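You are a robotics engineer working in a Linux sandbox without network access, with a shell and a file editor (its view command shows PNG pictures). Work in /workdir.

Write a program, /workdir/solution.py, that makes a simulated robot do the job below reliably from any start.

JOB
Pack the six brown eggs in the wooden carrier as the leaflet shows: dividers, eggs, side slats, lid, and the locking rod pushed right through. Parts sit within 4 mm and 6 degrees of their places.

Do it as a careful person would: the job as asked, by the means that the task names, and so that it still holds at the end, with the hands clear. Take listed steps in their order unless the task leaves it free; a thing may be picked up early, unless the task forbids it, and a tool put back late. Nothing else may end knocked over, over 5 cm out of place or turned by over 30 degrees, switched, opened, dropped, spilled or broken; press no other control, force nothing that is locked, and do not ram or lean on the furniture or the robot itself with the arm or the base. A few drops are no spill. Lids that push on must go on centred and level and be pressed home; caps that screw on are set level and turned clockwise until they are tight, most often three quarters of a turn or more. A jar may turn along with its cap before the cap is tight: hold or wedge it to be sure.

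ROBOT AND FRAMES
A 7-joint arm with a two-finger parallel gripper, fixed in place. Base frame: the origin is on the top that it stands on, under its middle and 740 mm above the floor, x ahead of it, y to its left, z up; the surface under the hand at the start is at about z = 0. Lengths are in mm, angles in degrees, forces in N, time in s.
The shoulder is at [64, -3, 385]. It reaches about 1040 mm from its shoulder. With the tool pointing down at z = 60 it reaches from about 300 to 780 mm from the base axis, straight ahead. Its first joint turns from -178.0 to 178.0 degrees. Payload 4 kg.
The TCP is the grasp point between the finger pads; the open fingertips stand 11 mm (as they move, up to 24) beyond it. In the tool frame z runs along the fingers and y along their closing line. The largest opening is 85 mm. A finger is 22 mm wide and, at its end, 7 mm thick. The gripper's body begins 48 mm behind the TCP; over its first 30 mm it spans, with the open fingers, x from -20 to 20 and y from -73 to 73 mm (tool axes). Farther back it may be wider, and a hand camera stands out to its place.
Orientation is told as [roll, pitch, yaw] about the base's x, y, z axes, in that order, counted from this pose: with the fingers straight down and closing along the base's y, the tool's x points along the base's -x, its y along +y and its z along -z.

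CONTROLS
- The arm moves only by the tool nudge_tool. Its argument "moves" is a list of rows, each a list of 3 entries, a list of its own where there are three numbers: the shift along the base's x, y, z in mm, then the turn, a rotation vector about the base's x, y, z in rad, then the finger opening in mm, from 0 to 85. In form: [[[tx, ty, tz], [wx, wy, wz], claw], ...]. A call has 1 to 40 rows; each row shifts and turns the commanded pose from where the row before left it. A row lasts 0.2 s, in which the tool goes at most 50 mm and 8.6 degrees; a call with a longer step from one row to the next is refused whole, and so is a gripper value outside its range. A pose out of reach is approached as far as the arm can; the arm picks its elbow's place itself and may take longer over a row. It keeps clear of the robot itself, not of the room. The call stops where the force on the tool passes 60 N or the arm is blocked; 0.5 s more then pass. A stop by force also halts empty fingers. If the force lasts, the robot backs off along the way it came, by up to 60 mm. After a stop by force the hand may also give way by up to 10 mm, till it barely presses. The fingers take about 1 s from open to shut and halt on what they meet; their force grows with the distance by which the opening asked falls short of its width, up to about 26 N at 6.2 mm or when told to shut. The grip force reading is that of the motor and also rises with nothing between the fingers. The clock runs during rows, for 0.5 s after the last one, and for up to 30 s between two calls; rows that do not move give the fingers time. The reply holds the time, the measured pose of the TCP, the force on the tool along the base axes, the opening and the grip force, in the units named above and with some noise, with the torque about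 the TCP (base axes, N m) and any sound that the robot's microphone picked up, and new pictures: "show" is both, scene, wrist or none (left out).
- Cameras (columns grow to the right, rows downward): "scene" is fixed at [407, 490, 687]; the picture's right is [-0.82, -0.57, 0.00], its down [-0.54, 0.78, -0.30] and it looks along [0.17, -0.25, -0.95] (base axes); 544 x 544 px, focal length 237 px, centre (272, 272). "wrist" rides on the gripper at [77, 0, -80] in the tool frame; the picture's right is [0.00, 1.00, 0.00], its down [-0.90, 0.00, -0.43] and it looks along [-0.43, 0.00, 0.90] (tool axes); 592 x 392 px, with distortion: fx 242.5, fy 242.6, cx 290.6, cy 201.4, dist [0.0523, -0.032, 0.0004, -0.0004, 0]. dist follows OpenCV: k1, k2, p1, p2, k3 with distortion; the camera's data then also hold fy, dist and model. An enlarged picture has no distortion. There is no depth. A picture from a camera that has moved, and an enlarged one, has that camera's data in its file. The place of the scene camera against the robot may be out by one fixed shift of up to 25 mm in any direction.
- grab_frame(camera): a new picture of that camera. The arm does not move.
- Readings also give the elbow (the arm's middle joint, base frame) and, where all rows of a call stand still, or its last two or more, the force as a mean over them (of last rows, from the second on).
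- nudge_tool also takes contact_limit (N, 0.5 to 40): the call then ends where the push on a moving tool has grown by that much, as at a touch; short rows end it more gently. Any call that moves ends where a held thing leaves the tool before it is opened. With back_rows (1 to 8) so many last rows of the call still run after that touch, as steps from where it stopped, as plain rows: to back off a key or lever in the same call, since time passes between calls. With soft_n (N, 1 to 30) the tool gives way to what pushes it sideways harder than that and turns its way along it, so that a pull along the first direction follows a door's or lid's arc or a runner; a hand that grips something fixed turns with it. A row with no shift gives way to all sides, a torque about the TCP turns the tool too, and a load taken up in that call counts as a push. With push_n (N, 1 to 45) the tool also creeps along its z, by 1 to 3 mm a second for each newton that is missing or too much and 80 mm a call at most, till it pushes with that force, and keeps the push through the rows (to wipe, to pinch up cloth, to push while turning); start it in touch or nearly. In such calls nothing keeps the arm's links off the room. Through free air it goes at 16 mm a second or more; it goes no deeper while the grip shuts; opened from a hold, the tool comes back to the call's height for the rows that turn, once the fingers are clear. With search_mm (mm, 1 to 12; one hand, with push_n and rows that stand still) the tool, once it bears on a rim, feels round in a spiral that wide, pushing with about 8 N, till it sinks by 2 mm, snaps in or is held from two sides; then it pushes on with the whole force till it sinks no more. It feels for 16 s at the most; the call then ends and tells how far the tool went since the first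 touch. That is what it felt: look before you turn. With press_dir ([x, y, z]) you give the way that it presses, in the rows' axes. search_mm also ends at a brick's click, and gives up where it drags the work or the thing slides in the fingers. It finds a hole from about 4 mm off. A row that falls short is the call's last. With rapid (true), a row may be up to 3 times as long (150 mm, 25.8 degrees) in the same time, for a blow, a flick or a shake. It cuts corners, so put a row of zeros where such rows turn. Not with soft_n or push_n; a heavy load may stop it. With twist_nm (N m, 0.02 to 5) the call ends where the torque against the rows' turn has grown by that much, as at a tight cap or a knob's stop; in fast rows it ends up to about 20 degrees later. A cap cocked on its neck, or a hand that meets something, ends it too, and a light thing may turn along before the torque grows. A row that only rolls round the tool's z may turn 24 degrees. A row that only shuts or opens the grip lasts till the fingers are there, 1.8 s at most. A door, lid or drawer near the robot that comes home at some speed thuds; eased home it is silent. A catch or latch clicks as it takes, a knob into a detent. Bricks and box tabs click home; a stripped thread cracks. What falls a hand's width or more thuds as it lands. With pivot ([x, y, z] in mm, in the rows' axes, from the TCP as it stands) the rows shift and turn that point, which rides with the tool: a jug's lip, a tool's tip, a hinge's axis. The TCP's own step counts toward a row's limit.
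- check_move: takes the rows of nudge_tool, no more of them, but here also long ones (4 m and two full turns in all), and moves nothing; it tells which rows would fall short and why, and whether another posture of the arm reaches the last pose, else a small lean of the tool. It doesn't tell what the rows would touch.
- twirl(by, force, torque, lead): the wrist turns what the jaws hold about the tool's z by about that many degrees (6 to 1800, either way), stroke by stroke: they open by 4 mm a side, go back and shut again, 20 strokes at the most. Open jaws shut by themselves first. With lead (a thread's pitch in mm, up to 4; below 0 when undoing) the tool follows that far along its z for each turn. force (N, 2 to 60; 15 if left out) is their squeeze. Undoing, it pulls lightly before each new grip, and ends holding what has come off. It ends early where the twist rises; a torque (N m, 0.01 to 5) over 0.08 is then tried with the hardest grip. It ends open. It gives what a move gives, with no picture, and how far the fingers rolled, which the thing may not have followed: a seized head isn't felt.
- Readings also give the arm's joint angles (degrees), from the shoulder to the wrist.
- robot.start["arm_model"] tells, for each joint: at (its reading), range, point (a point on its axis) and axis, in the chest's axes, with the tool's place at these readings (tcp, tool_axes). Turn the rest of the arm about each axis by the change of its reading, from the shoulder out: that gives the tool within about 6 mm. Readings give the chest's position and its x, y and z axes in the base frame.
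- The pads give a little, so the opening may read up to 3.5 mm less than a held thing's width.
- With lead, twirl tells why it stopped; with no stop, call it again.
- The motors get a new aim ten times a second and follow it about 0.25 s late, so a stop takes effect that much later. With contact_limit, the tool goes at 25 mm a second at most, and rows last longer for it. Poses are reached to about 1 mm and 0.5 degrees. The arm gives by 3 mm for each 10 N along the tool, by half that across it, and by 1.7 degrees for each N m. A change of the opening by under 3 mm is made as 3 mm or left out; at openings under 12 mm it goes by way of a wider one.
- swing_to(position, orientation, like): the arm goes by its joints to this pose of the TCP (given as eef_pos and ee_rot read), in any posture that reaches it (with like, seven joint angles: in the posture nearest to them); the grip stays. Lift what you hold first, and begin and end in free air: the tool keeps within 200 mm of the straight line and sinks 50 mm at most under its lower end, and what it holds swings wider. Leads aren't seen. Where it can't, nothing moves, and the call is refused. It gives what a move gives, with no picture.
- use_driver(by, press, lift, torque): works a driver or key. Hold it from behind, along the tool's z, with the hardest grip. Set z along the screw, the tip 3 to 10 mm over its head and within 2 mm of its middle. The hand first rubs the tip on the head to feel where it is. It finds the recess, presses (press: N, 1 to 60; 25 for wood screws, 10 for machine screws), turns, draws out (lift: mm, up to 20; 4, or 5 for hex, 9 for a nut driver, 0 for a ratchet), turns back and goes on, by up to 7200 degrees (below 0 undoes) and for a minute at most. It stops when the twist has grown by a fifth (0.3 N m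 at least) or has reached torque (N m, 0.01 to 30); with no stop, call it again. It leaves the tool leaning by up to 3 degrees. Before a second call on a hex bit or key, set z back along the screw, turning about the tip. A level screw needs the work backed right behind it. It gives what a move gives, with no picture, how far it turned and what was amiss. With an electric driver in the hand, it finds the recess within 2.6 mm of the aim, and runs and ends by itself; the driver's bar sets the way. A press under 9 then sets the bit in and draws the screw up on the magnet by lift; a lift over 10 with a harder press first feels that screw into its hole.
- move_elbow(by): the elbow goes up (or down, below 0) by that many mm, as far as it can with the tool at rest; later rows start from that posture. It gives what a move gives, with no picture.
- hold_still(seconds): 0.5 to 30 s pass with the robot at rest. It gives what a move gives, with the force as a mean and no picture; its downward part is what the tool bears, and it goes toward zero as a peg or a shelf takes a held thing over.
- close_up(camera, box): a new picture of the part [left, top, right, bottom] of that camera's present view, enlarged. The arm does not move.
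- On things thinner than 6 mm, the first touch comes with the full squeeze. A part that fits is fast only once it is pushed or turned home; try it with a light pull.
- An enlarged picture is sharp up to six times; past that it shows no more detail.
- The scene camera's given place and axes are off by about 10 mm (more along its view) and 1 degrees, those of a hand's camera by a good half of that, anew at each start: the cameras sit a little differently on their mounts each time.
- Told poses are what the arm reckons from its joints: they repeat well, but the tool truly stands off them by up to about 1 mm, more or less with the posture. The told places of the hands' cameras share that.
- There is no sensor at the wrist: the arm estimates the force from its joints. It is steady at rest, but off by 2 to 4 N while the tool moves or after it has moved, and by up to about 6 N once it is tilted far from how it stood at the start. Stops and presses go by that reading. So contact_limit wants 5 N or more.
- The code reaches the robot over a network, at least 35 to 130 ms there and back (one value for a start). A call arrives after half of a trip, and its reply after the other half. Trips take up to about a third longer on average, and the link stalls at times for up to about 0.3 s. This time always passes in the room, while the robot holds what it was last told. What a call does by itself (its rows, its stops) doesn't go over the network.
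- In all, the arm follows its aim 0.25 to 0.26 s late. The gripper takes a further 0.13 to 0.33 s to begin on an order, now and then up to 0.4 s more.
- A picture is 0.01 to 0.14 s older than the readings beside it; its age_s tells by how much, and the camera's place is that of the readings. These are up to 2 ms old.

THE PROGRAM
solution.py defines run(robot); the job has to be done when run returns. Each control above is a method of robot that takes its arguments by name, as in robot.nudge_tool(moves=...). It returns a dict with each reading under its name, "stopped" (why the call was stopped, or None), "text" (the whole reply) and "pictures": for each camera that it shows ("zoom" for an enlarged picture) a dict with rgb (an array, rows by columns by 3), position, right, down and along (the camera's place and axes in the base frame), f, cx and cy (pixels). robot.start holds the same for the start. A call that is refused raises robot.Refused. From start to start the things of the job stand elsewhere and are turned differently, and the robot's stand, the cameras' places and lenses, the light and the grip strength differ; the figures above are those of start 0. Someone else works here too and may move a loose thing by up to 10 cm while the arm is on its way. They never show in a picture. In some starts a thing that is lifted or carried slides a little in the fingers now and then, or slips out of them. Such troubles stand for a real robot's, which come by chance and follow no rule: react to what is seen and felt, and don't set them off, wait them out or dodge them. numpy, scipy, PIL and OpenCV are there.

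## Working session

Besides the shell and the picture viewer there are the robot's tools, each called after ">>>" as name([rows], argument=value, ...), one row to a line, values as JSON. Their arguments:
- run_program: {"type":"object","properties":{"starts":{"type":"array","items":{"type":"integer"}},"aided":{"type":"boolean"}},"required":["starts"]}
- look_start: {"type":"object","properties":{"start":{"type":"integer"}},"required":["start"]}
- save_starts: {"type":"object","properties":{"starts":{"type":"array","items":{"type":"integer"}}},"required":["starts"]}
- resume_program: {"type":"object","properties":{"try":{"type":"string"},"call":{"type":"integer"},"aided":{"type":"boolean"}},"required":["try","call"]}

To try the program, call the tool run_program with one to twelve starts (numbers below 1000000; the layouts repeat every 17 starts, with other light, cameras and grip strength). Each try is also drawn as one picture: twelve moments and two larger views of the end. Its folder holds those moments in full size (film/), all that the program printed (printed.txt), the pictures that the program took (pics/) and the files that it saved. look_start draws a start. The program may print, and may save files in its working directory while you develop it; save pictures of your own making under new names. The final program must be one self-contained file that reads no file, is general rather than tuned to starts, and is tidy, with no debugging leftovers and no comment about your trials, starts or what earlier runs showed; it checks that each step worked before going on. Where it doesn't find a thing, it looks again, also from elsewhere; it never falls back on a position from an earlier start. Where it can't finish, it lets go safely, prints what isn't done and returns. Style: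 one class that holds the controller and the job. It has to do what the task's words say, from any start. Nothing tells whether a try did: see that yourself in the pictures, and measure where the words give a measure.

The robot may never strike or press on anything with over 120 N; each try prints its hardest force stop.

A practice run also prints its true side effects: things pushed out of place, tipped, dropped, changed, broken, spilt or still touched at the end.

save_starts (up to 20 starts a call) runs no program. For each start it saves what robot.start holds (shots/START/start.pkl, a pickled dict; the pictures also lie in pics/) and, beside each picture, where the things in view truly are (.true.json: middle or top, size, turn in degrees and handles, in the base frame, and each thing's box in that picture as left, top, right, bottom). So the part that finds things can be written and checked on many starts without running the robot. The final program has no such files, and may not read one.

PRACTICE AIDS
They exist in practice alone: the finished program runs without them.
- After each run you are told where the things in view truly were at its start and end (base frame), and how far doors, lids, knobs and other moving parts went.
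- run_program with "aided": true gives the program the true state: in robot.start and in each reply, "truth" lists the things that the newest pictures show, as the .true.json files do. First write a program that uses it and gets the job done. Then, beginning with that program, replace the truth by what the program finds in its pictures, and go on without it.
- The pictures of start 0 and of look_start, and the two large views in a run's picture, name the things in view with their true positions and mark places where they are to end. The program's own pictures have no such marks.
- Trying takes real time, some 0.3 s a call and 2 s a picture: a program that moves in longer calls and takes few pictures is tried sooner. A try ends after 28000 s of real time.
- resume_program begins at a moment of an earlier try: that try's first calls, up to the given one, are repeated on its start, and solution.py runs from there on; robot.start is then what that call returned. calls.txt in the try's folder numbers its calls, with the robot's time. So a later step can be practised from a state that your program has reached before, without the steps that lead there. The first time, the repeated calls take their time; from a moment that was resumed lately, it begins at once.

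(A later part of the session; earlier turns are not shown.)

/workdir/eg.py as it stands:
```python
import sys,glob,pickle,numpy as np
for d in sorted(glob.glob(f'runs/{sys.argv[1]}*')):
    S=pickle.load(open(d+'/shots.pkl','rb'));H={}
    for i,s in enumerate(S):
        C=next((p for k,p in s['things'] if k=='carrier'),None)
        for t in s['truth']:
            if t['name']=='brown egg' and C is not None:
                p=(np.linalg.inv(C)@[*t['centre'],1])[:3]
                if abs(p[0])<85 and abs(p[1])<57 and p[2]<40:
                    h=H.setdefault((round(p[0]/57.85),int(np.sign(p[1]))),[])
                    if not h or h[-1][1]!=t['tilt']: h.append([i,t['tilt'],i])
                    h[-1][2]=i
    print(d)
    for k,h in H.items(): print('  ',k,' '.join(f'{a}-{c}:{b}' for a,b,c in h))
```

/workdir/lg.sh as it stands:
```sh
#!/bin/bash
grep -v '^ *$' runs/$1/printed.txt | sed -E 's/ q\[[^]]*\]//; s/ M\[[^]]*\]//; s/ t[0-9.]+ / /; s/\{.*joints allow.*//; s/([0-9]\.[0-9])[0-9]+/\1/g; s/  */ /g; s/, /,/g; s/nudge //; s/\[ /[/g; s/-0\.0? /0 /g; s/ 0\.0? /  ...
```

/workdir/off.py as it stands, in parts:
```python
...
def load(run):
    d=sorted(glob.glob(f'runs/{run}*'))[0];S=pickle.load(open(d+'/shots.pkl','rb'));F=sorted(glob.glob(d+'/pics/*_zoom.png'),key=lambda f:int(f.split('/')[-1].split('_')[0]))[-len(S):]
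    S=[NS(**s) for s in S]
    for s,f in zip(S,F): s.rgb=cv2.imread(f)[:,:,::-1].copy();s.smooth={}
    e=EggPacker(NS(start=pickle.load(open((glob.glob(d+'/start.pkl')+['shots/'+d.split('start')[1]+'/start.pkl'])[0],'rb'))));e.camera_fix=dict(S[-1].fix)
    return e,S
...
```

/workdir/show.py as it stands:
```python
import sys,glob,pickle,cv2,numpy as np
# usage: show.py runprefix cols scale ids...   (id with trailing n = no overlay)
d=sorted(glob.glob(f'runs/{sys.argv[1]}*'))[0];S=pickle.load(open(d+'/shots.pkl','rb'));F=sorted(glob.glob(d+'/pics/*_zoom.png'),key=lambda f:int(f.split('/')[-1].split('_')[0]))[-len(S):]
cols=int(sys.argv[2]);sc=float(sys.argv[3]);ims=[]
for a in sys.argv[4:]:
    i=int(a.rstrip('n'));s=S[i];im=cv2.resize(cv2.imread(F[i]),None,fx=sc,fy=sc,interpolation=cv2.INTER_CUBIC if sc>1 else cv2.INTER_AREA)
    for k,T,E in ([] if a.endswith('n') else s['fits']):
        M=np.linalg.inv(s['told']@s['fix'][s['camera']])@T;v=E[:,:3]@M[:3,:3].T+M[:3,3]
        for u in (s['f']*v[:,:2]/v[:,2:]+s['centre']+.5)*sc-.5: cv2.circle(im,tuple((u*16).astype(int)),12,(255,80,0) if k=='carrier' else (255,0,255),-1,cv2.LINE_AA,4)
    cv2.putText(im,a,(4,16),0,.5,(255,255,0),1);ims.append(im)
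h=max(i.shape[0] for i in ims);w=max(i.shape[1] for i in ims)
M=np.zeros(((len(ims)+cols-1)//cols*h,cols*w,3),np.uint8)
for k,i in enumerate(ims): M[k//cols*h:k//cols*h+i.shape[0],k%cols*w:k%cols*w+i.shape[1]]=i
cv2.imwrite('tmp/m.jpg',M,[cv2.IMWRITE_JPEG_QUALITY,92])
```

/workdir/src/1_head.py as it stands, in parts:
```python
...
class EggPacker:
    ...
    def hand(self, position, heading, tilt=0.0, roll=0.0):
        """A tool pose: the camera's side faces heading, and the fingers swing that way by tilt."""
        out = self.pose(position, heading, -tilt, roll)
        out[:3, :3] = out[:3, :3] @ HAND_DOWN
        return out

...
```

```bash
cd /workdir && ./lg.sh 012_start10 | sed -n '/FIND long/,/#130/p' | cut -c1-150 | head -90
```

```text
FIND long
 #39 p[466.3,8.2,287.0] r[0.0,15.0,-133.0] F[-1.1,0.6,-0.4] w24.1 g0.1 
 #40 move_ p[466.2,8.2,287.0] r[0.0,15.0,-133.0] F[-1.1,0.6,-0.4] w24.1 g0.2 {'out of reach,approached as far as the arm can': 'row 1'}
 #41 p[326.1,-231.5,173.8] r[-0.1,12.0,-136.1] F[2.1,1.6,-1.0] w24.1 g0.1 
 fit long [17] sup 0.7 d[0.4 -0.3 0 0.4 0 0 ] -> [332.5 -225.9 10.0 44.4 0 0 ] 
 #43 p[326.5,-231.4,94.1] r[-0.1,12.0,-135.7] F[1.5,-0.3,-1.0] w24.1 g0.1 
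 fit long [18] sup 0.8 d[0.0 0.3 0.2 0 0 0 ] -> [332.3 -225.7 10.3 44.3 0 0 ] 
 #45 p[328.2,-230.2,65.8] r[-0.1,12.0,-135.7] F[0.2,1.7,0.6] w24.1 g0.1 
 settle 1 [[0.4,-0.2,-0.6]]
 #46 p[330.6,-226.6,44.8] r[-0.1,12.0,-135.7] F[0.3,1.6,1.8] w24.1 g0.0 
 #47 p[330.8,-227.0,45.0] r[-0.1,12.0,-135.7] F[1.1,0.9,1.1] w4.0 g27.7 
 #48 p[331.0,-227.3,85.0] r[-0.1,12.0,-135.7] F[0.6,3.4,-0.1] w4.0 g27.2 
 #49 p[331.4,-226.8,195.8] r[0.0,11.9,-135.7] F[-0.6,1.4,1.1] w0.0 g25.1 stopped in row 7: the held thing left the tool; the commanded pose is now the
RETRY the arm did not get to [487. 31. 195.] (stopped in row 7: the held thing left the tool; the commanded pose is now the measured one)
 TRUTH long divider [339,-234,20] 44.0 90
 #51 p[331.4,-226.8,195.6] r[-0.1,12.0,-135.7] F[-0.5,0.5,1.0] w12.0 g0.1 
 #52 p[331.1,-226.8,245.9] r[-0.1,11.9,-135.7] F[0.0,0.8,1.4] w12.0 g0.0 
FIND long
 #54 p[333.2,-238.9,181.5] r[-0.2,12.0,-136.2] F[0.2,2.2,0.1] w24.1 g0.0 
 fit long [20] sup 0.1 d[2.1 -1.9 0 0 0 0 ] -> [341.8 -233.9 17.9 44. 0 0 ] 
RETRY the long is no longer where it was
 #57 p[333.3,-239.0,181.6] r[-0.2,12.0,-136.2] F[0.3,2.2,0.1] w36.0 g0.1 
 #58 p[332.9,-239.6,231.8] r[-0.1,12.0,-136.2] F[-0.1,1.0,1.2] w36.0 g0.0 
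FIND short
 #60 p[334.1,-278.2,171.6] r[0.2,22.0,-135.8] F[0.5,-1.0,0.3] w24.1 g0.1 
 fit short [22] sup 0.7 d[-0.1 -0.5 0 0.3 0 0. ] -> [360.2 -254.5 10.0 44.3 0 0. ] 
 #62 p[334.8,-279.0,91.3] r[0.1,22.1,-135.8] F[-1.2,1.5,0.7] w24.1 g0.0 
 fit short [23] sup 0.9 d[0. 0 0.1 0 0 0. ] -> [360.2 -254.5 10.2 44.3 0 0. ] 
 #64 p[337.4,-276.3,63.9] r[0.1,22.1,-135.8] F[0.9,-1.0,0.3] w24.1 g0.1 
 settle 1 [[0.7,0.3,-0.0]]
 #65 p[341.9,-272.7,48.2] r[0.1,22.1,-135.8] F[0.1,-0.3,2.9] w24.1 g0.0 stopped in row 4: force
RETRY the fingers met something on their way to the short
 #67 p[341.9,-272.4,48.1] r[0.1,22.1,-135.8] F[0.2,-0.1,2.5] w36.0 g0.1 
 #68 p[341.2,-272.3,98.3] r[0.1,22.1,-135.8] F[0.0,0.5,0.2] w36.0 g0.0 
FIND short
 TRUTH long divider [338,-232,20] 43.0 90
 #70 p[334.2,-277.8,171.7] r[0.1,22.1,-135.8] F[-0.9,1.1,0.5] w24.1 g0.0 
 fit short [25] sup 0.6 d[-0.1 -0.4 0.1 0.2 0 0.0] -> [360.2 -254.4 10.1 44.2 0 0.0] 
 #72 p[334.9,-278.4,91.3] r[0.1,22.1,-135.8] F[0.5,1.1,0.1] w24.1 g0.0 
 fit short [26] sup 0.9 d[0.2 -0.1 0 0.0 0 0 ] -> [360.4 -254.3 10.1 44.3 0 0.0] 
 #74 p[337.3,-276.3,63.9] r[0.1,22.1,-135.8] F[-0.7,-0.9,1.2] w24.1 g0.0 
 settle 1 [[0.3,0.3,0.0]]
 #75 p[343.0,-270.4,43.3] r[0.1,22.1,-135.8] F[0.3,0.8,1.4] w24.1 g0.2 
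 #76 p[343.0,-270.5,43.4] r[0.1,22.1,-135.8] F[0.3,0.7,1.5] w4.0 g27.7 
 #77 p[343.0,-270.9,83.7] r[0.1,22.1,-135.8] F[-0.7,-0.1,-0.5] w4.0 g27.4 
 #78 p[343.3,-270.8,164.6] r[0.1,22.0,-135.8] F[0.8,2.9,-0.5] w0.0 g25.1 stopped in row 5: the held thing left the tool; the commanded pose is now the
RETRY the arm did not get to [452. 27. 195.] (stopped in row 5: the held thing left the tool; the commanded pose is now the measured one)
 TRUTH short divider [361,-257,24] 44.0 164
 #80 p[343.4,-270.8,164.3] r[0.1,22.1,-135.8] F[0.5,3.0,0.2] w12.0 g0.1 
 #81 p[343.4,-270.5,214.9] r[0.1,22.1,-135.8] F[0.8,2.2,-0.8] w12.0 g0.1 
FIND short
 #83 p[343.3,-270.4,214.7] r[0.1,22.1,-135.8] F[0.7,2.1,-0.7] w24.1 g0.1 
 #84 move_ p[343.4,-270.4,214.8] r[0.1,22.1,-135.8] F[1.5,3.0,0.2] w24.1 g0.1 {'out of reach,approached as far as the arm can': 'row 1'}
 #85 p[335.1,-281.3,171.7] r[0.0,22.1,-135.8] F[0.6,1.7,1.3] w24.1 g0.0 
 fit short [28] sup 0.5 d[0.4 -0.1 0 0.2 0 0 ] -> [361.4 -256.8 9.9 44.2 0 0 ] 
 #87 p[335.9,-281.2,91.4] r[0.1,22.1,-135.8] F[-0.5,1.5,0.9] w24.1 g0.1 
 fit short [29] sup 0.6 d[-0.2 -0.3 0 0 0 0 ] -> [361.5 -257.2 9.9 44.2 0 0 ] 
 #89 p[338.9,-279.7,63.9] r[0.1,22.1,-135.7] F[-1.1,-1.1,0.2] w24.1 g0.0 
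 settle 1 [[0.4,-0.3,0.2]]
 #90 p[344.6,-273.6,43.8] r[0.0,22.1,-135.8] F[-0.4,0.6,1.1] w24.1 g0.1 
 #91 p[344.3,-273.3,43.8] r[0.0,22.1,-135.6] F[-1.4,1.9,1.1] w4.0 g27.2 
 #92 p[344.2,-273.8,83.7] r[0.1,22.1,-135.8] F[-1.6,1.5,-0.7] w4.0 g28.0 
 #93 p[491.0,69.2,194.8] r[0.1,22.2,137.3] F[0.5,1.0,-0.7] w4.0 g27.8 
 #94 p[491.2,69.2,194.9] r[0.1,22.2,137.2] F[0.5,0.9,-0.8] w4.0 g27.6 
 TRUTH short divider [390,-285,24] 44.0 180
 TRUTH side slat [306,-199,26] 44.0 0
 TRUTH short divider [509,52,176] -43.0 180
 TRUTH side slat [278,-171,26] 44.0 0
 fit carrier [30,31,32] sup 0.7 d[-0.2 0.5 -0.3 0 0 0.0] -> [488.2 32.3 -0.3 46.9 0 -0.0] 
 fit short [30,31,32] sup 0.5 d[0.4 0 0.1 0 0 0 ] -> [508.8 52.8 161.2 -42.9 0 -0.1 ] hand [9.5 0 -40.2 0 22.1 -0.0]
 fit short [30,31,32] sup 0.6 d[-0.5 0 4.9 0 2.8 0 ] -> [508.0 53.5 166. -42.8 2.7 -0.0] hand [10.4 0 -35.4 0 24.9 0 ]
 fit short [30,31] sup 0.8 d[0. 0 0 0 0 -0.] -> [508.0 53.5 166. -42.8 2.7 -0.0] hand [10.4 0 -35.4 0 24.9 0 ]
 #98 p[491.2,69.2,194.9] r[0.1,22.2,137.2] F[0.5,0.9,-0.8] w4.0 g27.5 
 #99 move_ p[491.5,69.2,195.2] r[0.0,22.2,137.2] F[0.7,1.5,-0.6] w4.0 g27.1 {'out of reach,approached as far as the arm can': 'row 1'}
 #100 p[489.9,69.9,195.0] r[-0.1,24.8,137.1] F[2.1,0.5,0.9] w4.0 g27.4 
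 TRUTH short divider [508,52,177] -43.0 177
 fit carrier [33,34,35] sup 0.7 d[0.3 0 0 0 0. 0.0] -> [488.4 32.5 0 47.0 0 0.0] 
 fit short [33,34,35] sup 0.5 d[0 0 0 0 0 0 ] -> [507.7 53.4 167.1 -42.8 0.1 0.0] hand [10.3 0 -35.4 0 24.9 -0.0]
 fit short [33,34,35] sup 0.6 d[-0.9 0 1.7 0 1.5 0 ] -> [507.1 54.0 168.9 -42.8 1.7 0.0] hand [10.3 0 -33.5 0 26.5 0 ]
 fit short [33,34] sup 0.8 d[0.0 0 0 0 0 0 ] -> [507.1 54.0 168.9 -42.8 1.7 0.0] hand [10.3 0 -33.5 0 26.5 0 ]
 #104 p[490.2,70.3,195.4] r[0.1,26.4,137.2] F[0.2,2.1,0.5] w4.0 g27.3 
 fit carrier [36,37,38] sup 0.7 d[0.1 0 -0.1 0 0 0.0] -> [488.6 32.5 -0.1 47.0 0 0.0] 
 fit short [36,37,38] sup 0.6 d[0 0 0 0 0 -0.0] -> [507.8 53.8 169.9 -42.8 0.1 -0.1 ] hand [10.3 0 -33.5 0 26.5 -0.0]
 fit short [36,37,38] sup 0.6 d[-1.6 0 1.5 0 0.2 0 ] -> [506.6 55. 171.5 -42.8 0.4 -0.0] hand [9.5 0 -31.4 0 26.8 0 ]
 fit short [36,37] sup 0.9 d[0 0 0 0 0 0 ] -> [507.8 53.8 169.9 -42.8 0.1 -0.0] hand [10.3 0 -33.5 0 26.5 0 ]
 #108 p[490.3,70.3,195.4] r[0.1,26.4,137.2] F[0.3,2.1,0.5] w4.0 g27.5 
 #109 p[490.7,70.2,74.5] r[0.1,26.4,137.2] F[1.2,1.5,0.7] w4.0 g27.6 
 TRUTH short divider [509,52,57] -43.0 176
 fit carrier [39,40,41] sup 0.7 d[0 0 -0.5 0 0 0 ] -> [488.6 32.5 -0.5 46.9 0 0 ] 
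 fit short [39,40,41] sup 0.6 d[0.0 0 -0.1 0 0. 0 ] -> [508.4 53.7 48.9 -42.8 0.1 -0.0] hand [10.3 0 -33.6 0 26.5 0 ]
```

View /workdir/runs/012_start10/film.png

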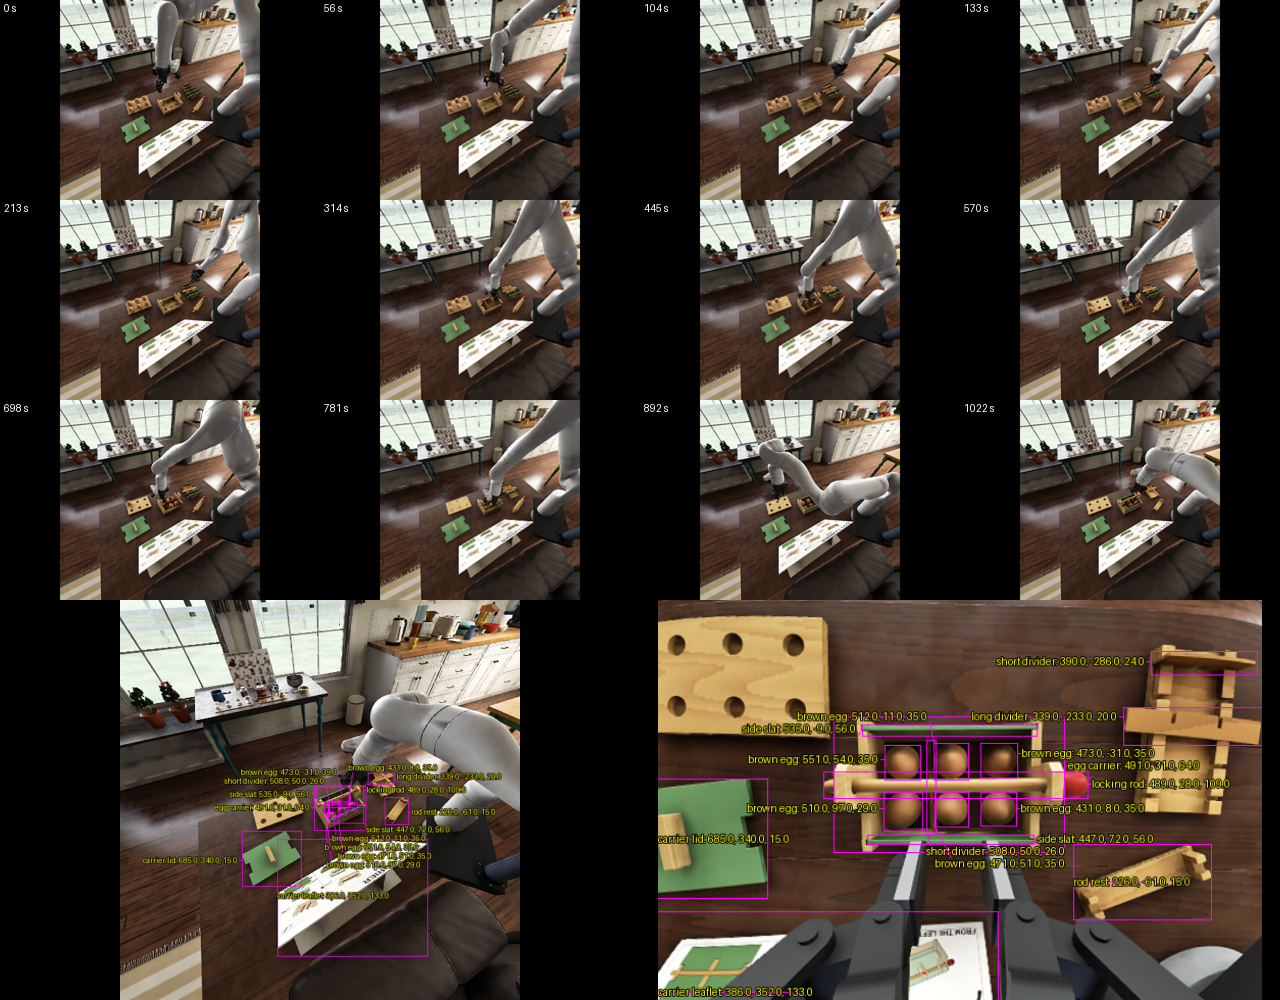

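```bash
cd /workdir
./lg.sh 012_start0 | sed -n '/FIND rod/,$p' | cut -c1-150 | head -40; echo; ./lg.sh 012_start12 | sed -n '/FIND long/,/RETRY the long is not in/p' | grep -v '^ #' | cut -c1-150
```

```text
FIND rod
 #838 p[524.8,134.1,209.2] r[0.2,25.1,113.4] F[-0.4,-1.9,0.3] w28.5 g0.1 
 #839 move_ p[524.8,134.0,209.3] r[0.2,25.1,113.4] F[-0.7,-1.5,0.1] w28.5 g0.0 {'out of reach,approached as far as the arm can': 'row 1'}
 #840 p[289.1,52.2,171.8] r[-7.8,0.1,-134.1] F[-0.3,-1.1,0.2] w28.5 g0.0 
 fit rod [302] sup 0.9 d[1.3 0 0.4 0 0 0 ] -> [292.9 64.9 28.4 45.9 0 8. ] 
 #842 p[290.5,53.8,92.0] r[-7.8,0.1,-134.1] F[-0.2,-1.1,1.3] w28.5 g0.1 
 fit rod [303] sup 0.9 d[0.6 0 -0.3 0 0.0 0 ] -> [293.3 65.5 28.0 46. 0.1 8. ] 
 #844 p[289.4,55.0,63.5] r[-7.8,0.1,-134.1] F[0.0,-0.2,0.6] w28.5 g0.0 
 settle 1 [[-0.1,0.4,-0.4]]
 #845 p[287.9,56.7,42.1] r[-7.8,0.1,-134.1] F[-0.7,-1.5,1.3] w28.5 g0.1 
 #846 p[287.7,56.6,42.0] r[-7.8,0.1,-134.1] F[-0.8,-1.5,1.2] w11.5 g19.8 
 #847 p[287.9,57.0,70.3] r[-7.8,0.1,-134.1] F[-0.5,-0.9,0.2] w11.5 g19.7 
 #848 p[332.6,57.0,70.1] r[-7.8,0.1,-134.1] F[-0.5,-0.8,0.3] w11.5 g19.5 
 #849 p[335.5,-5.5,195.0] r[-0.1,0.6,-156.6] F[-0.6,-0.4,0.7] w11.5 g19.9 
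 TRUTH locking rod [344,-2,181] 142.0 91
 fit carrier [304,305,306] sup 0.6 d[-0.1 -0.6 0 -0.1 0 0 ] -> [546.8 85.5 0 23.2 0 0 ] 
 fit rod [304,305,306] sup 0.7 d[-0.2 0.2 0.7 0 -0.3 0 ] -> [344.7 -1.2 181.6 23.3 -0.6 0.1 ] hand [10.0 0.2 -13.4 0 0 0 ]
 fit rod [304,305,306] sup 0.8 d[-1.2 0.1 0.9 0 -0.5 0 ] -> [343.8 -1.6 181.9 23.4 -0.9 0.1 ] hand [9.0 0.1 -13.1 0 -0.3 0 ]
 #853 p[335.5,-5.5,195.0] r[-0.1,0.6,-156.5] F[-0.7,-0.4,0.7] w11.5 g19.5 
 #854 move_ p[335.5,-5.5,195.0] r[-0.1,0.6,-156.5] F[-0.8,-0.7,0.0] w11.5 g19.9 {'out of reach,approached as far as the arm can': 'row 1'}
 #855 p[336.5,-4.9,194.7] r[0.0,0.1,-156.5] F[-0.5,-0.5,-0.2] w11.5 g19.7 
 fit carrier [307,308,309] sup 0.6 d[0 0.3 0 0.1 0 0 ] -> [546.7 85.8 0 23.3 0 0 ] 
 fit rod [307,308,309] sup 0.7 d[0 0.2 0.1 0 0 0 ] -> [344.6 -1.1 181.7 23.5 -0.5 0 ] hand [8.9 0.2 -13.0 0 -0.4 0 ]
 fit rod [307,308,309] sup 0.7 d[-1.1 0.2 0.2 0 -0.1 0 ] -> [343.7 -1.5 181.7 23.5 -0.5 0 ] hand [7.9 0.2 -12.9 0 -0.4 0 ]
 #859 p[336.5,-4.9,194.7] r[0.0,0.1,-156.5] F[-0.6,-0.5,-0.2] w11.5 g19.9 
 #860 move_ p[336.5,-4.9,194.7] r[0.0,0.1,-156.5] F[-1.2,-1.4,-0.3] w11.5 g20.0 {'out of reach,approached as far as the arm can': 'row 1'}
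 #861 p[336.5,-5.0,194.7] r[0.0,0.1,-156.5] F[-1.2,-1.5,-0.3] w11.5 g20.1 
 #862 p[337.1,-4.7,123.3] r[0.1,-0.4,-156.5] F[-0.8,-1.0,0.7] w11.5 g20.1 
 TRUTH locking rod [345,-1,109] 92.0 90
 fit carrier [310,311,312] sup 0.4 d[-1.7 -2.6 0 -0.8 0 0 ] -> [546.1 82.7 0 22.5 0 0 ] 
REFIND carrier
 #867 p[491.7,62.3,289.7] r[0.1,25.2,-156.9] F[-0.1,-1.9,0.8] w11.5 g19.5 
 TRUTH locking rod [505,68,280] -160.0 115
 fit carrier [313] sup 0.6 d[1.4 0.1 0 0 0 0 ] -> [547.2 86.7 0 22.9 0 0 ] 
 #869 p[337.1,-2.2,195.0] r[0.1,0.1,-156.9] F[0.2,-1.4,0.4] w11.5 g20.2 
 TRUTH locking rod [345,1,181] 115.0 90
 fit carrier [314,315,316] sup 0.5 d[-0.6 -1.1 0 0.5 0 0 ] -> [547.1 85.4 0 23.4 0 0 ] 
 fit rod [314,315,316] sup 0.8 d[-0.2 0.1 0 0 0 0 ] -> [344.1 0.9 182.1 23.0 -0.6 -0.1 ] hand [7.6 0.1 -12.8 0 -0.5 0 ]
 fit rod [314,315,316] sup 0.8 d[-1.3 0.1 0 0 0 0 ] -> [343.0 0.5 182.1 23.1 -0.6 -0.1 ] hand [6.5 0.1 -12.8 0 -0.5 0 ]
 #873 p[337.1,-2.2,195.0] r[0.1,0.1,-156.9] F[0.1,-1.4,0.5] w11.5 g19.9 

FIND long
 fit long [17] sup 0.7 d[-0.3 0.2 0.1 0.3 0 -0.0] -> [339.6 -176.1 10.1 59.3 0 -0.0] 
 fit long [18] sup 0.8 d[0 0.1 0.1 0 0.0 -0.0] -> [339.4 -176.0 10.2 59.3 0 -0.0] 
 settle 3 [[0.0,0.1,-0.5]]
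 TRUTH long divider [469,120,174] 47.0 0
 fit carrier [19,20,21] sup 0.5 d[0 0.1 0 0 0 0 ] -> [468.2 120.1 -0.1 46.7 0 -0.0] 
 fit long [19,20,21] sup 0.5 d[0.0 -0.1 0 0 0 -0.1] -> [468.5 119.3 160.4 46.7 0 -0.1] hand [-4.8 -0.1 -34.1 0 12.2 -0.1]
 fit long [19,20,21] sup 0.4 d[0.6 -0.1 -2.5 0 0 -0.0] -> [468.9 119.7 157.9 46.7 0 -0.0] hand [-4.8 -0.1 -36.6 0 12.1 -0.0]
 fit long [19,20] sup 0.5 d[0.0 0 0 0 0. 0 ] -> [468.4 119.4 160.5 46.7 0 0 ] hand [-4.7 0 -34.0 0 12.2 0 ]
 TRUTH long divider [468,120,63] 47.0 0
 fit carrier [22,23,24] sup 0.5 d[0.2 0.1 -0.4 0 0. -0.0] -> [468.2 120.3 -0.4 46.8 0 -0.0] 
 fit long [22,23,24] sup 0.3 d[0.1 -0.2 0 0.0 0 -0.0] -> [468.1 120.2 49.0 46.7 0 -0.0] hand [-4.5 -0.2 -33.9 0 12.2 -0.0]
 fit long [22,23,24] sup 0.3 d[0.2 -0.1 0 0. -0.2 0 ] -> [468.0 120.3 48.9 46.7 -0.2 0 ] hand [-4.5 -0.1 -34.0 0 11.9 0 ]
RETRY the long is not to be seen in the hand
FIND long
 fit long [26] sup 0.8 d[-0.5 -0.5 0 0 0 -0.0] -> [339.2 -175.7 9.9 59.0 0 -0.0] 
 fit long [27] sup 0.8 d[0.1 0 0.1 0 0 -0.0] -> [339.2 -175.6 10.1 59.1 0 -0.0] 
 settle 1 [[-0.2,0.1,-0.0]]
 fit carrier [28,29,30] sup 0.5 d[-0.4 0 0 0 0 0 ] -> [467.8 120.0 0 46.7 0 0 ] 
 fit long [28,29,30] sup 0.5 d[0.0 -0.1 -0.2 0.1 0 -0.1] -> [467.9 119.9 159.5 47.1 0.1 -0.1] hand [-5.2 -0.1 -34.6 0.1 12.1 -0.0]
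 fit long [28,29,30] sup 0.5 d[0.0 -0.1 -0.2 0 1.5 -0.0] -> [467.9 119.9 159.5 47. 1.6 -0.0] hand [-5.2 -0.1 -34.7 0 13.6 0 ]
 fit long [28,29] sup 0.5 d[0.0 0 0 0 0. 0 ] -> [467.8 120.0 159.7 47. 0.1 0 ] hand [-5.2 0 -34.4 0 12.1 0 ]
 fit carrier [31,32,33] sup 0.5 d[0.2 -0.1 -0.4 0 0.0 0 ] -> [468.0 120.1 -0.4 46.7 0 0 ] 
 fit long [31,32,33] sup 0.4 d[0.2 -0.1 0 0.0 0 -0.0] -> [468.2 119.8 49.0 46.5 0.1 -0.0] hand [-5. -0.1 -34.4 0 12.1 -0.0]
 fit long [31,32,33] sup 0.4 d[-0.3 -0.1 2.0 0 1.8 0 ] -> [467.7 119.4 51.0 46.5 1.9 0 ] hand [-5.1 -0.1 -32.4 0 13.9 0 ]
 fit long [31,32] sup 0.5 d[0 0 0 0. 0 0 ] -> [467.7 119.4 51.0 46.5 1.9 0 ] hand [-5.1 -0.1 -32.4 0 13.9 0 ]
 TRUTH long divider [469,120,61] 46.0 2
 fit carrier [34,35,36] sup 0.5 d[0.2 0 -0.4 0 0 -0.0] -> [468.2 120.3 -0.4 46.7 0 -0.0] 
 fit long [34,35,36] sup 0.4 d[0 -0.2 0 0 0.0 -0.0] -> [468.5 119.8 48.9 46.5 0 -0.1] hand [-5.2 -0.2 -32.4 0 13.9 0 ]
 fit long [34,35,36] sup 0.3 d[0.8 0 -0.3 0 -1.7 0 ] -> [469.0 120.6 48.6 46.4 -1.6 -0.1 ] hand [-4.4 0 -32.9 0 12.2 0 ]
 fit long [34,35] sup 0.5 d[-0.1 -0.1 0 0 0. 0 ] -> [468.4 119.9 48.9 46.4 0 -0.1 ] hand [-5.2 -0.1 -32.3 0 13.9 0 ]
 settle 9 [[-0.2,0.1,-0.6],[-0.2,0.1,-0.1]]
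 TRUTH long divider [468,121,26] 47.0 0
 fit carrier [37,38] sup 0.5 d[0.0 -0.1 0 -0.2 0 0. ] -> [468.3 120.3 0 46.5 0 0. ] 
 fit long [37,38] sup 0.4 d[0.1 0.1 0 0.0 0.8 -0.1] -> [468.3 120.5 12.1 46.5 0.8 -0.1] 
RESULT long [0. 0 0 0 0 0.]
RETRY the long is not in its place
```

```bash
cd /workdir && python3 show.py 012_start12 3 1.0 22 23 24 22n 23n 24n
```

```text
(no output)
```

View /workdir/tmp/m.jpg

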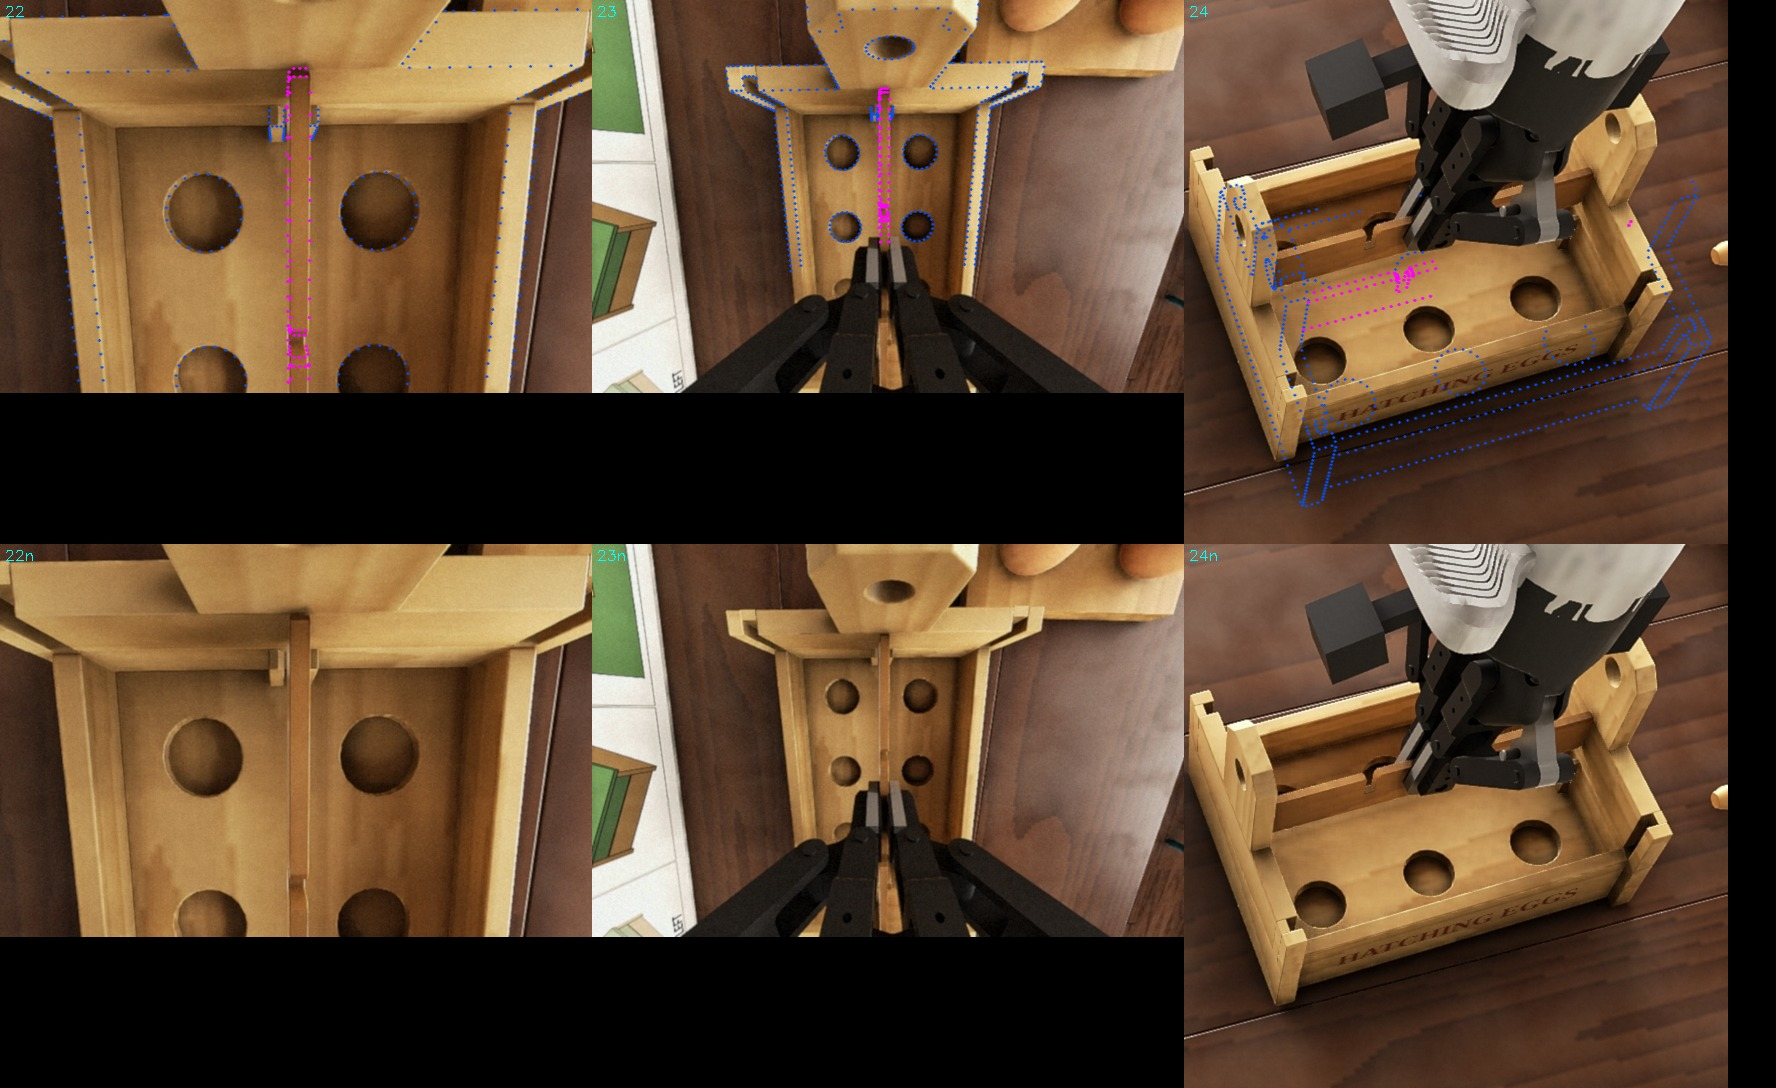

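```bash
cd /workdir && for s in 0 9 10 11 12 14; do echo st$s; ./lg.sh 012_start$s | sed -n '/^CAL/,/FIND long/p' | grep -v '^ #' | grep -v TRUTH | grep -v FIND | cut -c1-120; done; python3 show.py 012_start12 3 0.8 14 15 16; cp tmp/m.jpg tmp/a.jpg; python3 show.py 012_start10 3 0.8 16 32 35; cp tmp/m.jpg tmp/b.jpg;  python3 show.py 012_start0 3 0.735 310 311 312; python3 -c "
import cv2,numpy as np
ims=[cv2.imread('tmp/'+n+'.jpg') for n in 'abm'];w=min(i.shape[1] for i in ims);cv2.imwrite('tmp/m.jpg',np.vstack([i[:,:w] for i in ims]))"
```

```text
st0
CAL [-3.9 1.4 5.8 0.1 0.4 -0.3] [545.2 83.7 0 24.1 0 -0.0]
 fit carrier [14] sup 0.4 d[-2.8 0.3 1.9 0.2 0.7 0.2] -> [542.5 82.8 1.9 24.3 0.7 0.2] 
 fit carrier [15] sup 0.4 d[-1.1 -0.4 -0.7 -0.4 0.7 -0.0] -> [544.3 82.8 -0.7 23.6 0.7 -0.0] 
 fit carrier [16] sup 0.4 d[-0.3 -0.2 -0.2 -0.2 0.2 0.0] -> [545. 83.4 -0.2 23.9 0.2 0.0] 
st9
CAL [-4.1 -1.6 -8.9 0.1 0 -0.2] [449.4 64.2 0 33.5 0 0. ]
 fit carrier [14] sup 0.9 d[0.7 1.1 1.2 0 -0.3 -0.1] -> [449.4 65.6 1.2 33.5 -0.3 -0.1] 
 fit carrier [15] sup 0.9 d[-0.1 0 0.1 0 0.0 0.0] -> [449.3 64.1 0.1 33.5 0 0.0] 
 fit carrier [16] sup 0.9 d[0.0 0 0 0 0 -0.0] -> [449.4 64.3 0 33.5 0 -0.0] 
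st10
CAL [0.8 0.9 8.2 0.5 0 0.6 ] [488.8 32.1 0 47.0 0 -0.0]
 fit carrier [14] sup 0.5 d[-6.2 -1.9 -7.0 -0.1 0.6 0.5] -> [486.0 26.2 -7. 46.8 0.6 0.5] 
 fit carrier [15] sup 0.4 d[-0.6 -0.4 -0.9 -0.1 0 0.0] -> [488.7 31.3 -0.9 46.9 0 0.0] 
 fit carrier [16] sup 0.5 d[0 0 -0.1 0 0.1 0.1] -> [488.8 32.0 -0.1 46.9 0.1 0.1] 
st11
CAL [2.2 -4.3 -6.3 0 -0.7 0.2] [495.2 8.5 0 23.9 0 0 ]
 fit carrier [14] sup 0.5 d[2.1 7.5 2.4 -0.2 -0.8 0.6] -> [494.2 16.3 2.3 23.6 -0.8 0.6] 
 fit carrier [15] sup 0.8 d[0.4 3.5 -2.8 0 -0.2 -0.1] -> [494.2 11.9 -2.9 23.8 -0.2 -0.1] 
 fit carrier [16] sup 0.8 d[0.0 0 0 0 0 0.0] -> [495.2 8.5 0 23.9 0 0.0] 
st12
CAL [-3.5 -0.5 -3.3 0.4 -0.3 0.3] [468.3 120.0 0 46.7 0 0 ]
 fit carrier [14] sup 0.3 d[5.7 -4.7 -1.7 0 -0.4 0.0] -> [475.7 120.9 -1.8 46.7 -0.4 0.0] 
 fit carrier [15] sup 0.4 d[0.0 -0.4 -2.0 1.2 0 0.1] -> [468.6 119.7 -2.0 48.0 0 0.1] 
 fit carrier [16] sup 0.3 d[0 -0.2 -0.1 0 0 -0.1] -> [468.4 119.8 -0.2 46.8 0 -0.1] 
st14
CAL [-0.8 -1.4 7.4 -0.5 -0.1 -0.5] [479.9 89.9 0.1 71.1 0 0 ]
 fit carrier [14] sup 0.3 d[-0.2 3.0 1.5 0.8 0.3 -0.6] -> [476.9 90.7 1.7 72.0 0.3 -0.6] 
 fit carrier [15] sup 0.3 d[1.0 1.2 0 0 -0.3 0.0] -> [479.1 91.2 0.1 71.2 -0.3 0.0] 
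 fit carrier [16] sup 0.3 d[0.0 0 0.4 0 0 0.0] -> [479.9 90. 0.5 71.1 0 0.0] 
```

View /workdir/tmp/m.jpg

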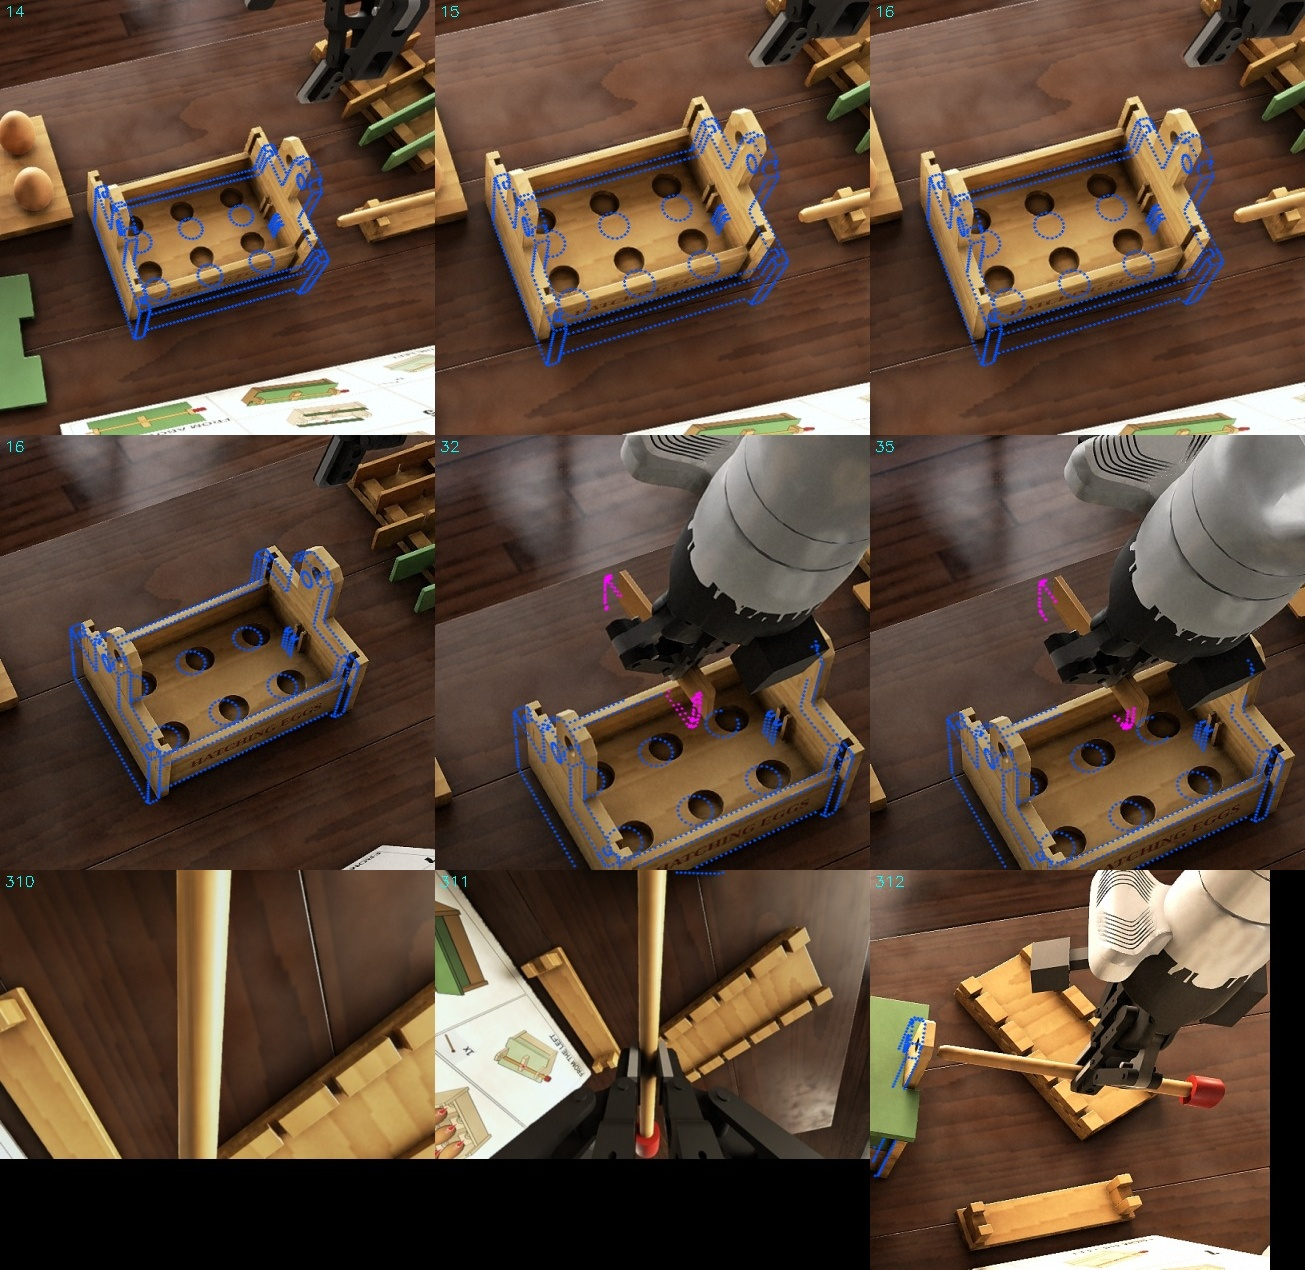

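```bash
cd /workdir
./lg.sh 012_start12 | grep -B4 'TRUTH carrier leaflet' | cut -c1-140; python3 -c "
import json,glob
for s in (0,12):
  for t in json.load(open(glob.glob(f'shots/{s}/pics/*scene*.true.json')[0])):
    if isinstance(t,dict) and ('leaflet' in t['name'] or 'rest' in t['name']): print(t)
"; ./lg.sh 012_start10 | sed -n '/#548/,/#556/p' | cut -c1-140;  ./lg.sh 012_start10 | sed -n '/FIND lid/,/RETRY/p' | cut -c1-200 | head -12; grep -A6 'FIND lid' runs/012_start10/printed.txt | grep -o 'q\[.*' | head -6 | cut -c1-250; python3 eg.py 012 | cut -c1-200 | head -50
```

```text
 #251 p[496.9,139.5,194.0] r[-0.3,20.9,142.9] F[0.9,1.1,1.0] w3.8 g17.9 {'out of reach,approached as far as the arm can': 'row 37 (row 37: j
 #252 p[497.9,140.6,369.9] r[-0.2,21.0,142.9] F[0.3,1.2,1.2] w3.8 g17.6 {'the forearm leant on something,up to 5 N': ''}
 TRUTH short divider [517,127,349] -37.0 179
 TRUTH carrier leaflet [271,298,133] 41.0 0
 #548 p[848.2,159.2,68.7] r[-0.3,16.0,-168.5] F[1.2,3.0,0.1] w56.0 g0.1 
 settle 4 [[-0.0,0.0,0.3]]
 #549 p[848.4,159.2,68.2] r[0.0,16.1,-168.4] F[1.7,1.6,-0.5] w35.6 g29.5 
 #550 p[848.0,159.0,98.2] r[0.0,16.1,-168.4] F[0.2,0.8,-1.2] w35.6 g29.4 
 #551 p[842.8,157.6,195.0] r[0.0,16.0,-168.4] F[-0.2,3.3,-0.2] w35.6 g29.5 
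 #552 move_ p[842.9,157.8,195.4] r[0.0,16.1,-168.4] F[-0.1,1.2,2.0] w35.6 g29.5 {'out of reach,approached as far as the arm can': 'row 1'}
 #553 p[506.4,91.8,195.0] r[-0.1,16.6,-132.8] F[1.1,1.5,0.0] w27.6 g0.0 stopped in row 15: the held thing left the tool; the commanded pose 
RETRY the arm did not get to [506. 91. 195.] (stopped in row 15: the held thing left the tool; the commanded pose is now the measured one)
 TRUTH short divider [507,50,26] -41.0 170
 TRUTH brown egg [550,53,35] 69.0 2
 TRUTH brown egg [509,97,29] -171.0 89
 #555 p[506.2,91.4,194.6] r[-0.2,16.5,-132.9] F[1.3,1.5,0.0] w40.0 g0.1 
 #556 p[506.4,91.4,245.2] r[-0.1,16.5,-132.9] F[0.5,1.1,-1.0] w40.0 g0.0 
FIND lid
 #643 p[680.6,168.5,198.3] r[0.1,6.1,163.9] F[-0.2,1.7,-0.1] w36.0 g0.1 {'out of reach,approached as far as the arm can': 'row 16 (row 16: joint 7 at its end (1 is at the
 #644 p[680.0,170.2,217.2] r[0.0,6.1,164.4] F[-1.2,-0.3,1.4] w36.0 g0.2 {'out of reach,approached as far as the arm can': 'row 2 (row 2: joint 7 at its end (1 is at the s
RETRY the arm did not get to [685. 340. 164.] (None)
FIND lid
 #649 p[678.9,172.1,233.3] r[0.0,6.1,164.9] F[1.6,2.1,1.5] w36.0 g0.1 
 #650 move_ p[678.9,172.1,233.3] r[0.0,6.1,164.9] F[1.7,2.0,1.5] w36.0 g0.1 {'out of reach,approached as far as the arm can': 'row 1'}
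 #651 p[678.7,172.9,233.6] r[0.0,6.2,164.9] F[0.1,1.5,0.7] w36.0 g0.1 {'out of reach,approached as far as the arm can': 'row 2 (row 2: joint 7 at its end (1 is at the sho
 #652 p[677.5,174.2,242.1] r[0.0,6.2,165.4] F[-0.1,2.4,0.8] w36.0 g0.2 {'out of reach,approached as far as the arm can': 'row 1 (row 1: joint 7 at its end (1 is at the sh
RETRY the arm did not get to [685. 340. 164.] (None)
q[45, 79, 96, 65, 96, -94, -175]  {'out of reach, approached as far as the arm can': 'row 16 (row 16: joint 7 at its end (1 is at the shoulder); short by 11.0 mm and 2.0 degrees)'}
q[45, 79, 99, 64, 95, -97, -175]  {'out of reach, approached as far as the arm can': 'row 2 (row 2: joint 7 at its end (1 is at the shoulder); short by 20.0 mm and 0.0 degrees)'}
q[45, 79, 99, 64, 95, -97, -175]  
q[45, 77, 99, 63, 96, -98, -175]  {'out of reach, approached as far as the arm can': 'row 2 (row 2: joint 7 at its end (1 is at the shoulder); short by 17.0 mm and 1.0 degrees)'}
q[45, 77, 99, 63, 96, -98, -175]  
q[45, 77, 99, 63, 96, -98, -175]  {'out of reach, approached as far as the arm can': 'row 1'}
runs/012_start0
   (-1, -1) 59-60:4 64-64:2 65-66:4 70-70:0 71-72:3 76-76:4 77-78:7 82-82:2 83-191:1 192-264:0 265-333:1
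   (-1, 1) 99-99:4 100-101:3 105-105:1 106-107:3 111-111:1 112-113:3 117-117:2 118-119:3 123-123:1 124-286:2 287-301:3
   (0, -1) 137-137:3 138-139:7 143-143:1 144-159:0 160-286:1 287-333:2
   (0, 1) 157-159:4 163-163:1 164-165:3 169-169:1 170-171:3 175-175:2 176-333:3
   (1, -1) 189-189:2 190-191:6 195-197:3 201-203:2 207-207:3 208-235:2 236-333:1
   (1, 1) 221-221:4 222-223:5 227-229:2 233-235:6 239-241:5 245-258:6 259-333:10
runs/012_start10
   (-1, -1) 76-76:3 77-232:1 233-241:2
   (-1, 1) 90-90:7 91-92:3 96-96:5 97-168:2 169-226:1 227-241:2
   (0, -1) 110-110:5 111-116:4 117-132:1 133-172:0 173-232:2 233-241:3
   (0, 1) 130-130:8 131-132:9 136-136:1 137-241:2
   (1, -1) 150-150:5 151-152:4 156-156:5 157-158:6 162-162:5 163-164:7 168-168:6 169-172:5 173-183:2 184-232:3 233-241:4
   (1, 1) 173-241:89
runs/012_start11
   (-1, -1) 58-58:2 59-60:3 64-64:2 65-66:3 70-70:2 71-228:3
   (-1, 1) 84-84:2 85-98:1 99-228:2
   (0, -1) 98-98:1 99-228:2
   (0, 1) 112-112:2 113-114:4 115-117:1 118-228:2
   (1, -1) 132-132:2 133-228:1
   (1, 1) 146-146:2 147-154:3 158-160:4 164-164:3 165-166:4 170-193:2 194-228:3
runs/012_start12
runs/012_start14
   (-1, -1) 76-76:4 77-78:6 82-82:4 83-279:2
   (-1, 1) 96-96:7 97-183:0 184-279:1
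   (0, -1) 110-110:5 111-112:6 116-116:2 117-152:3 153-279:2
   (0, 1) 130-130:5 131-132:4 136-136:3 137-183:1 184-279:2
   (1, -1) 150-150:6 151-152:8 156-183:3 184-279:2
   (1, 1) 170-170:3 171-279:1
runs/012_start9
   (-1, -1) 58-58:1 59-60:3 64-64:0 65-195:2
   (-1, 1) 78-84:2 85-173:1
   (0, -1) 98-98:0 99-204:1
   (0, 1) 112-112:0 113-132:1 133-169:0 170-204:1
   (1, -1) 126-126:2 127-128:4 132-132:2 133-204:1
   (1, 1) 146-204:2
```

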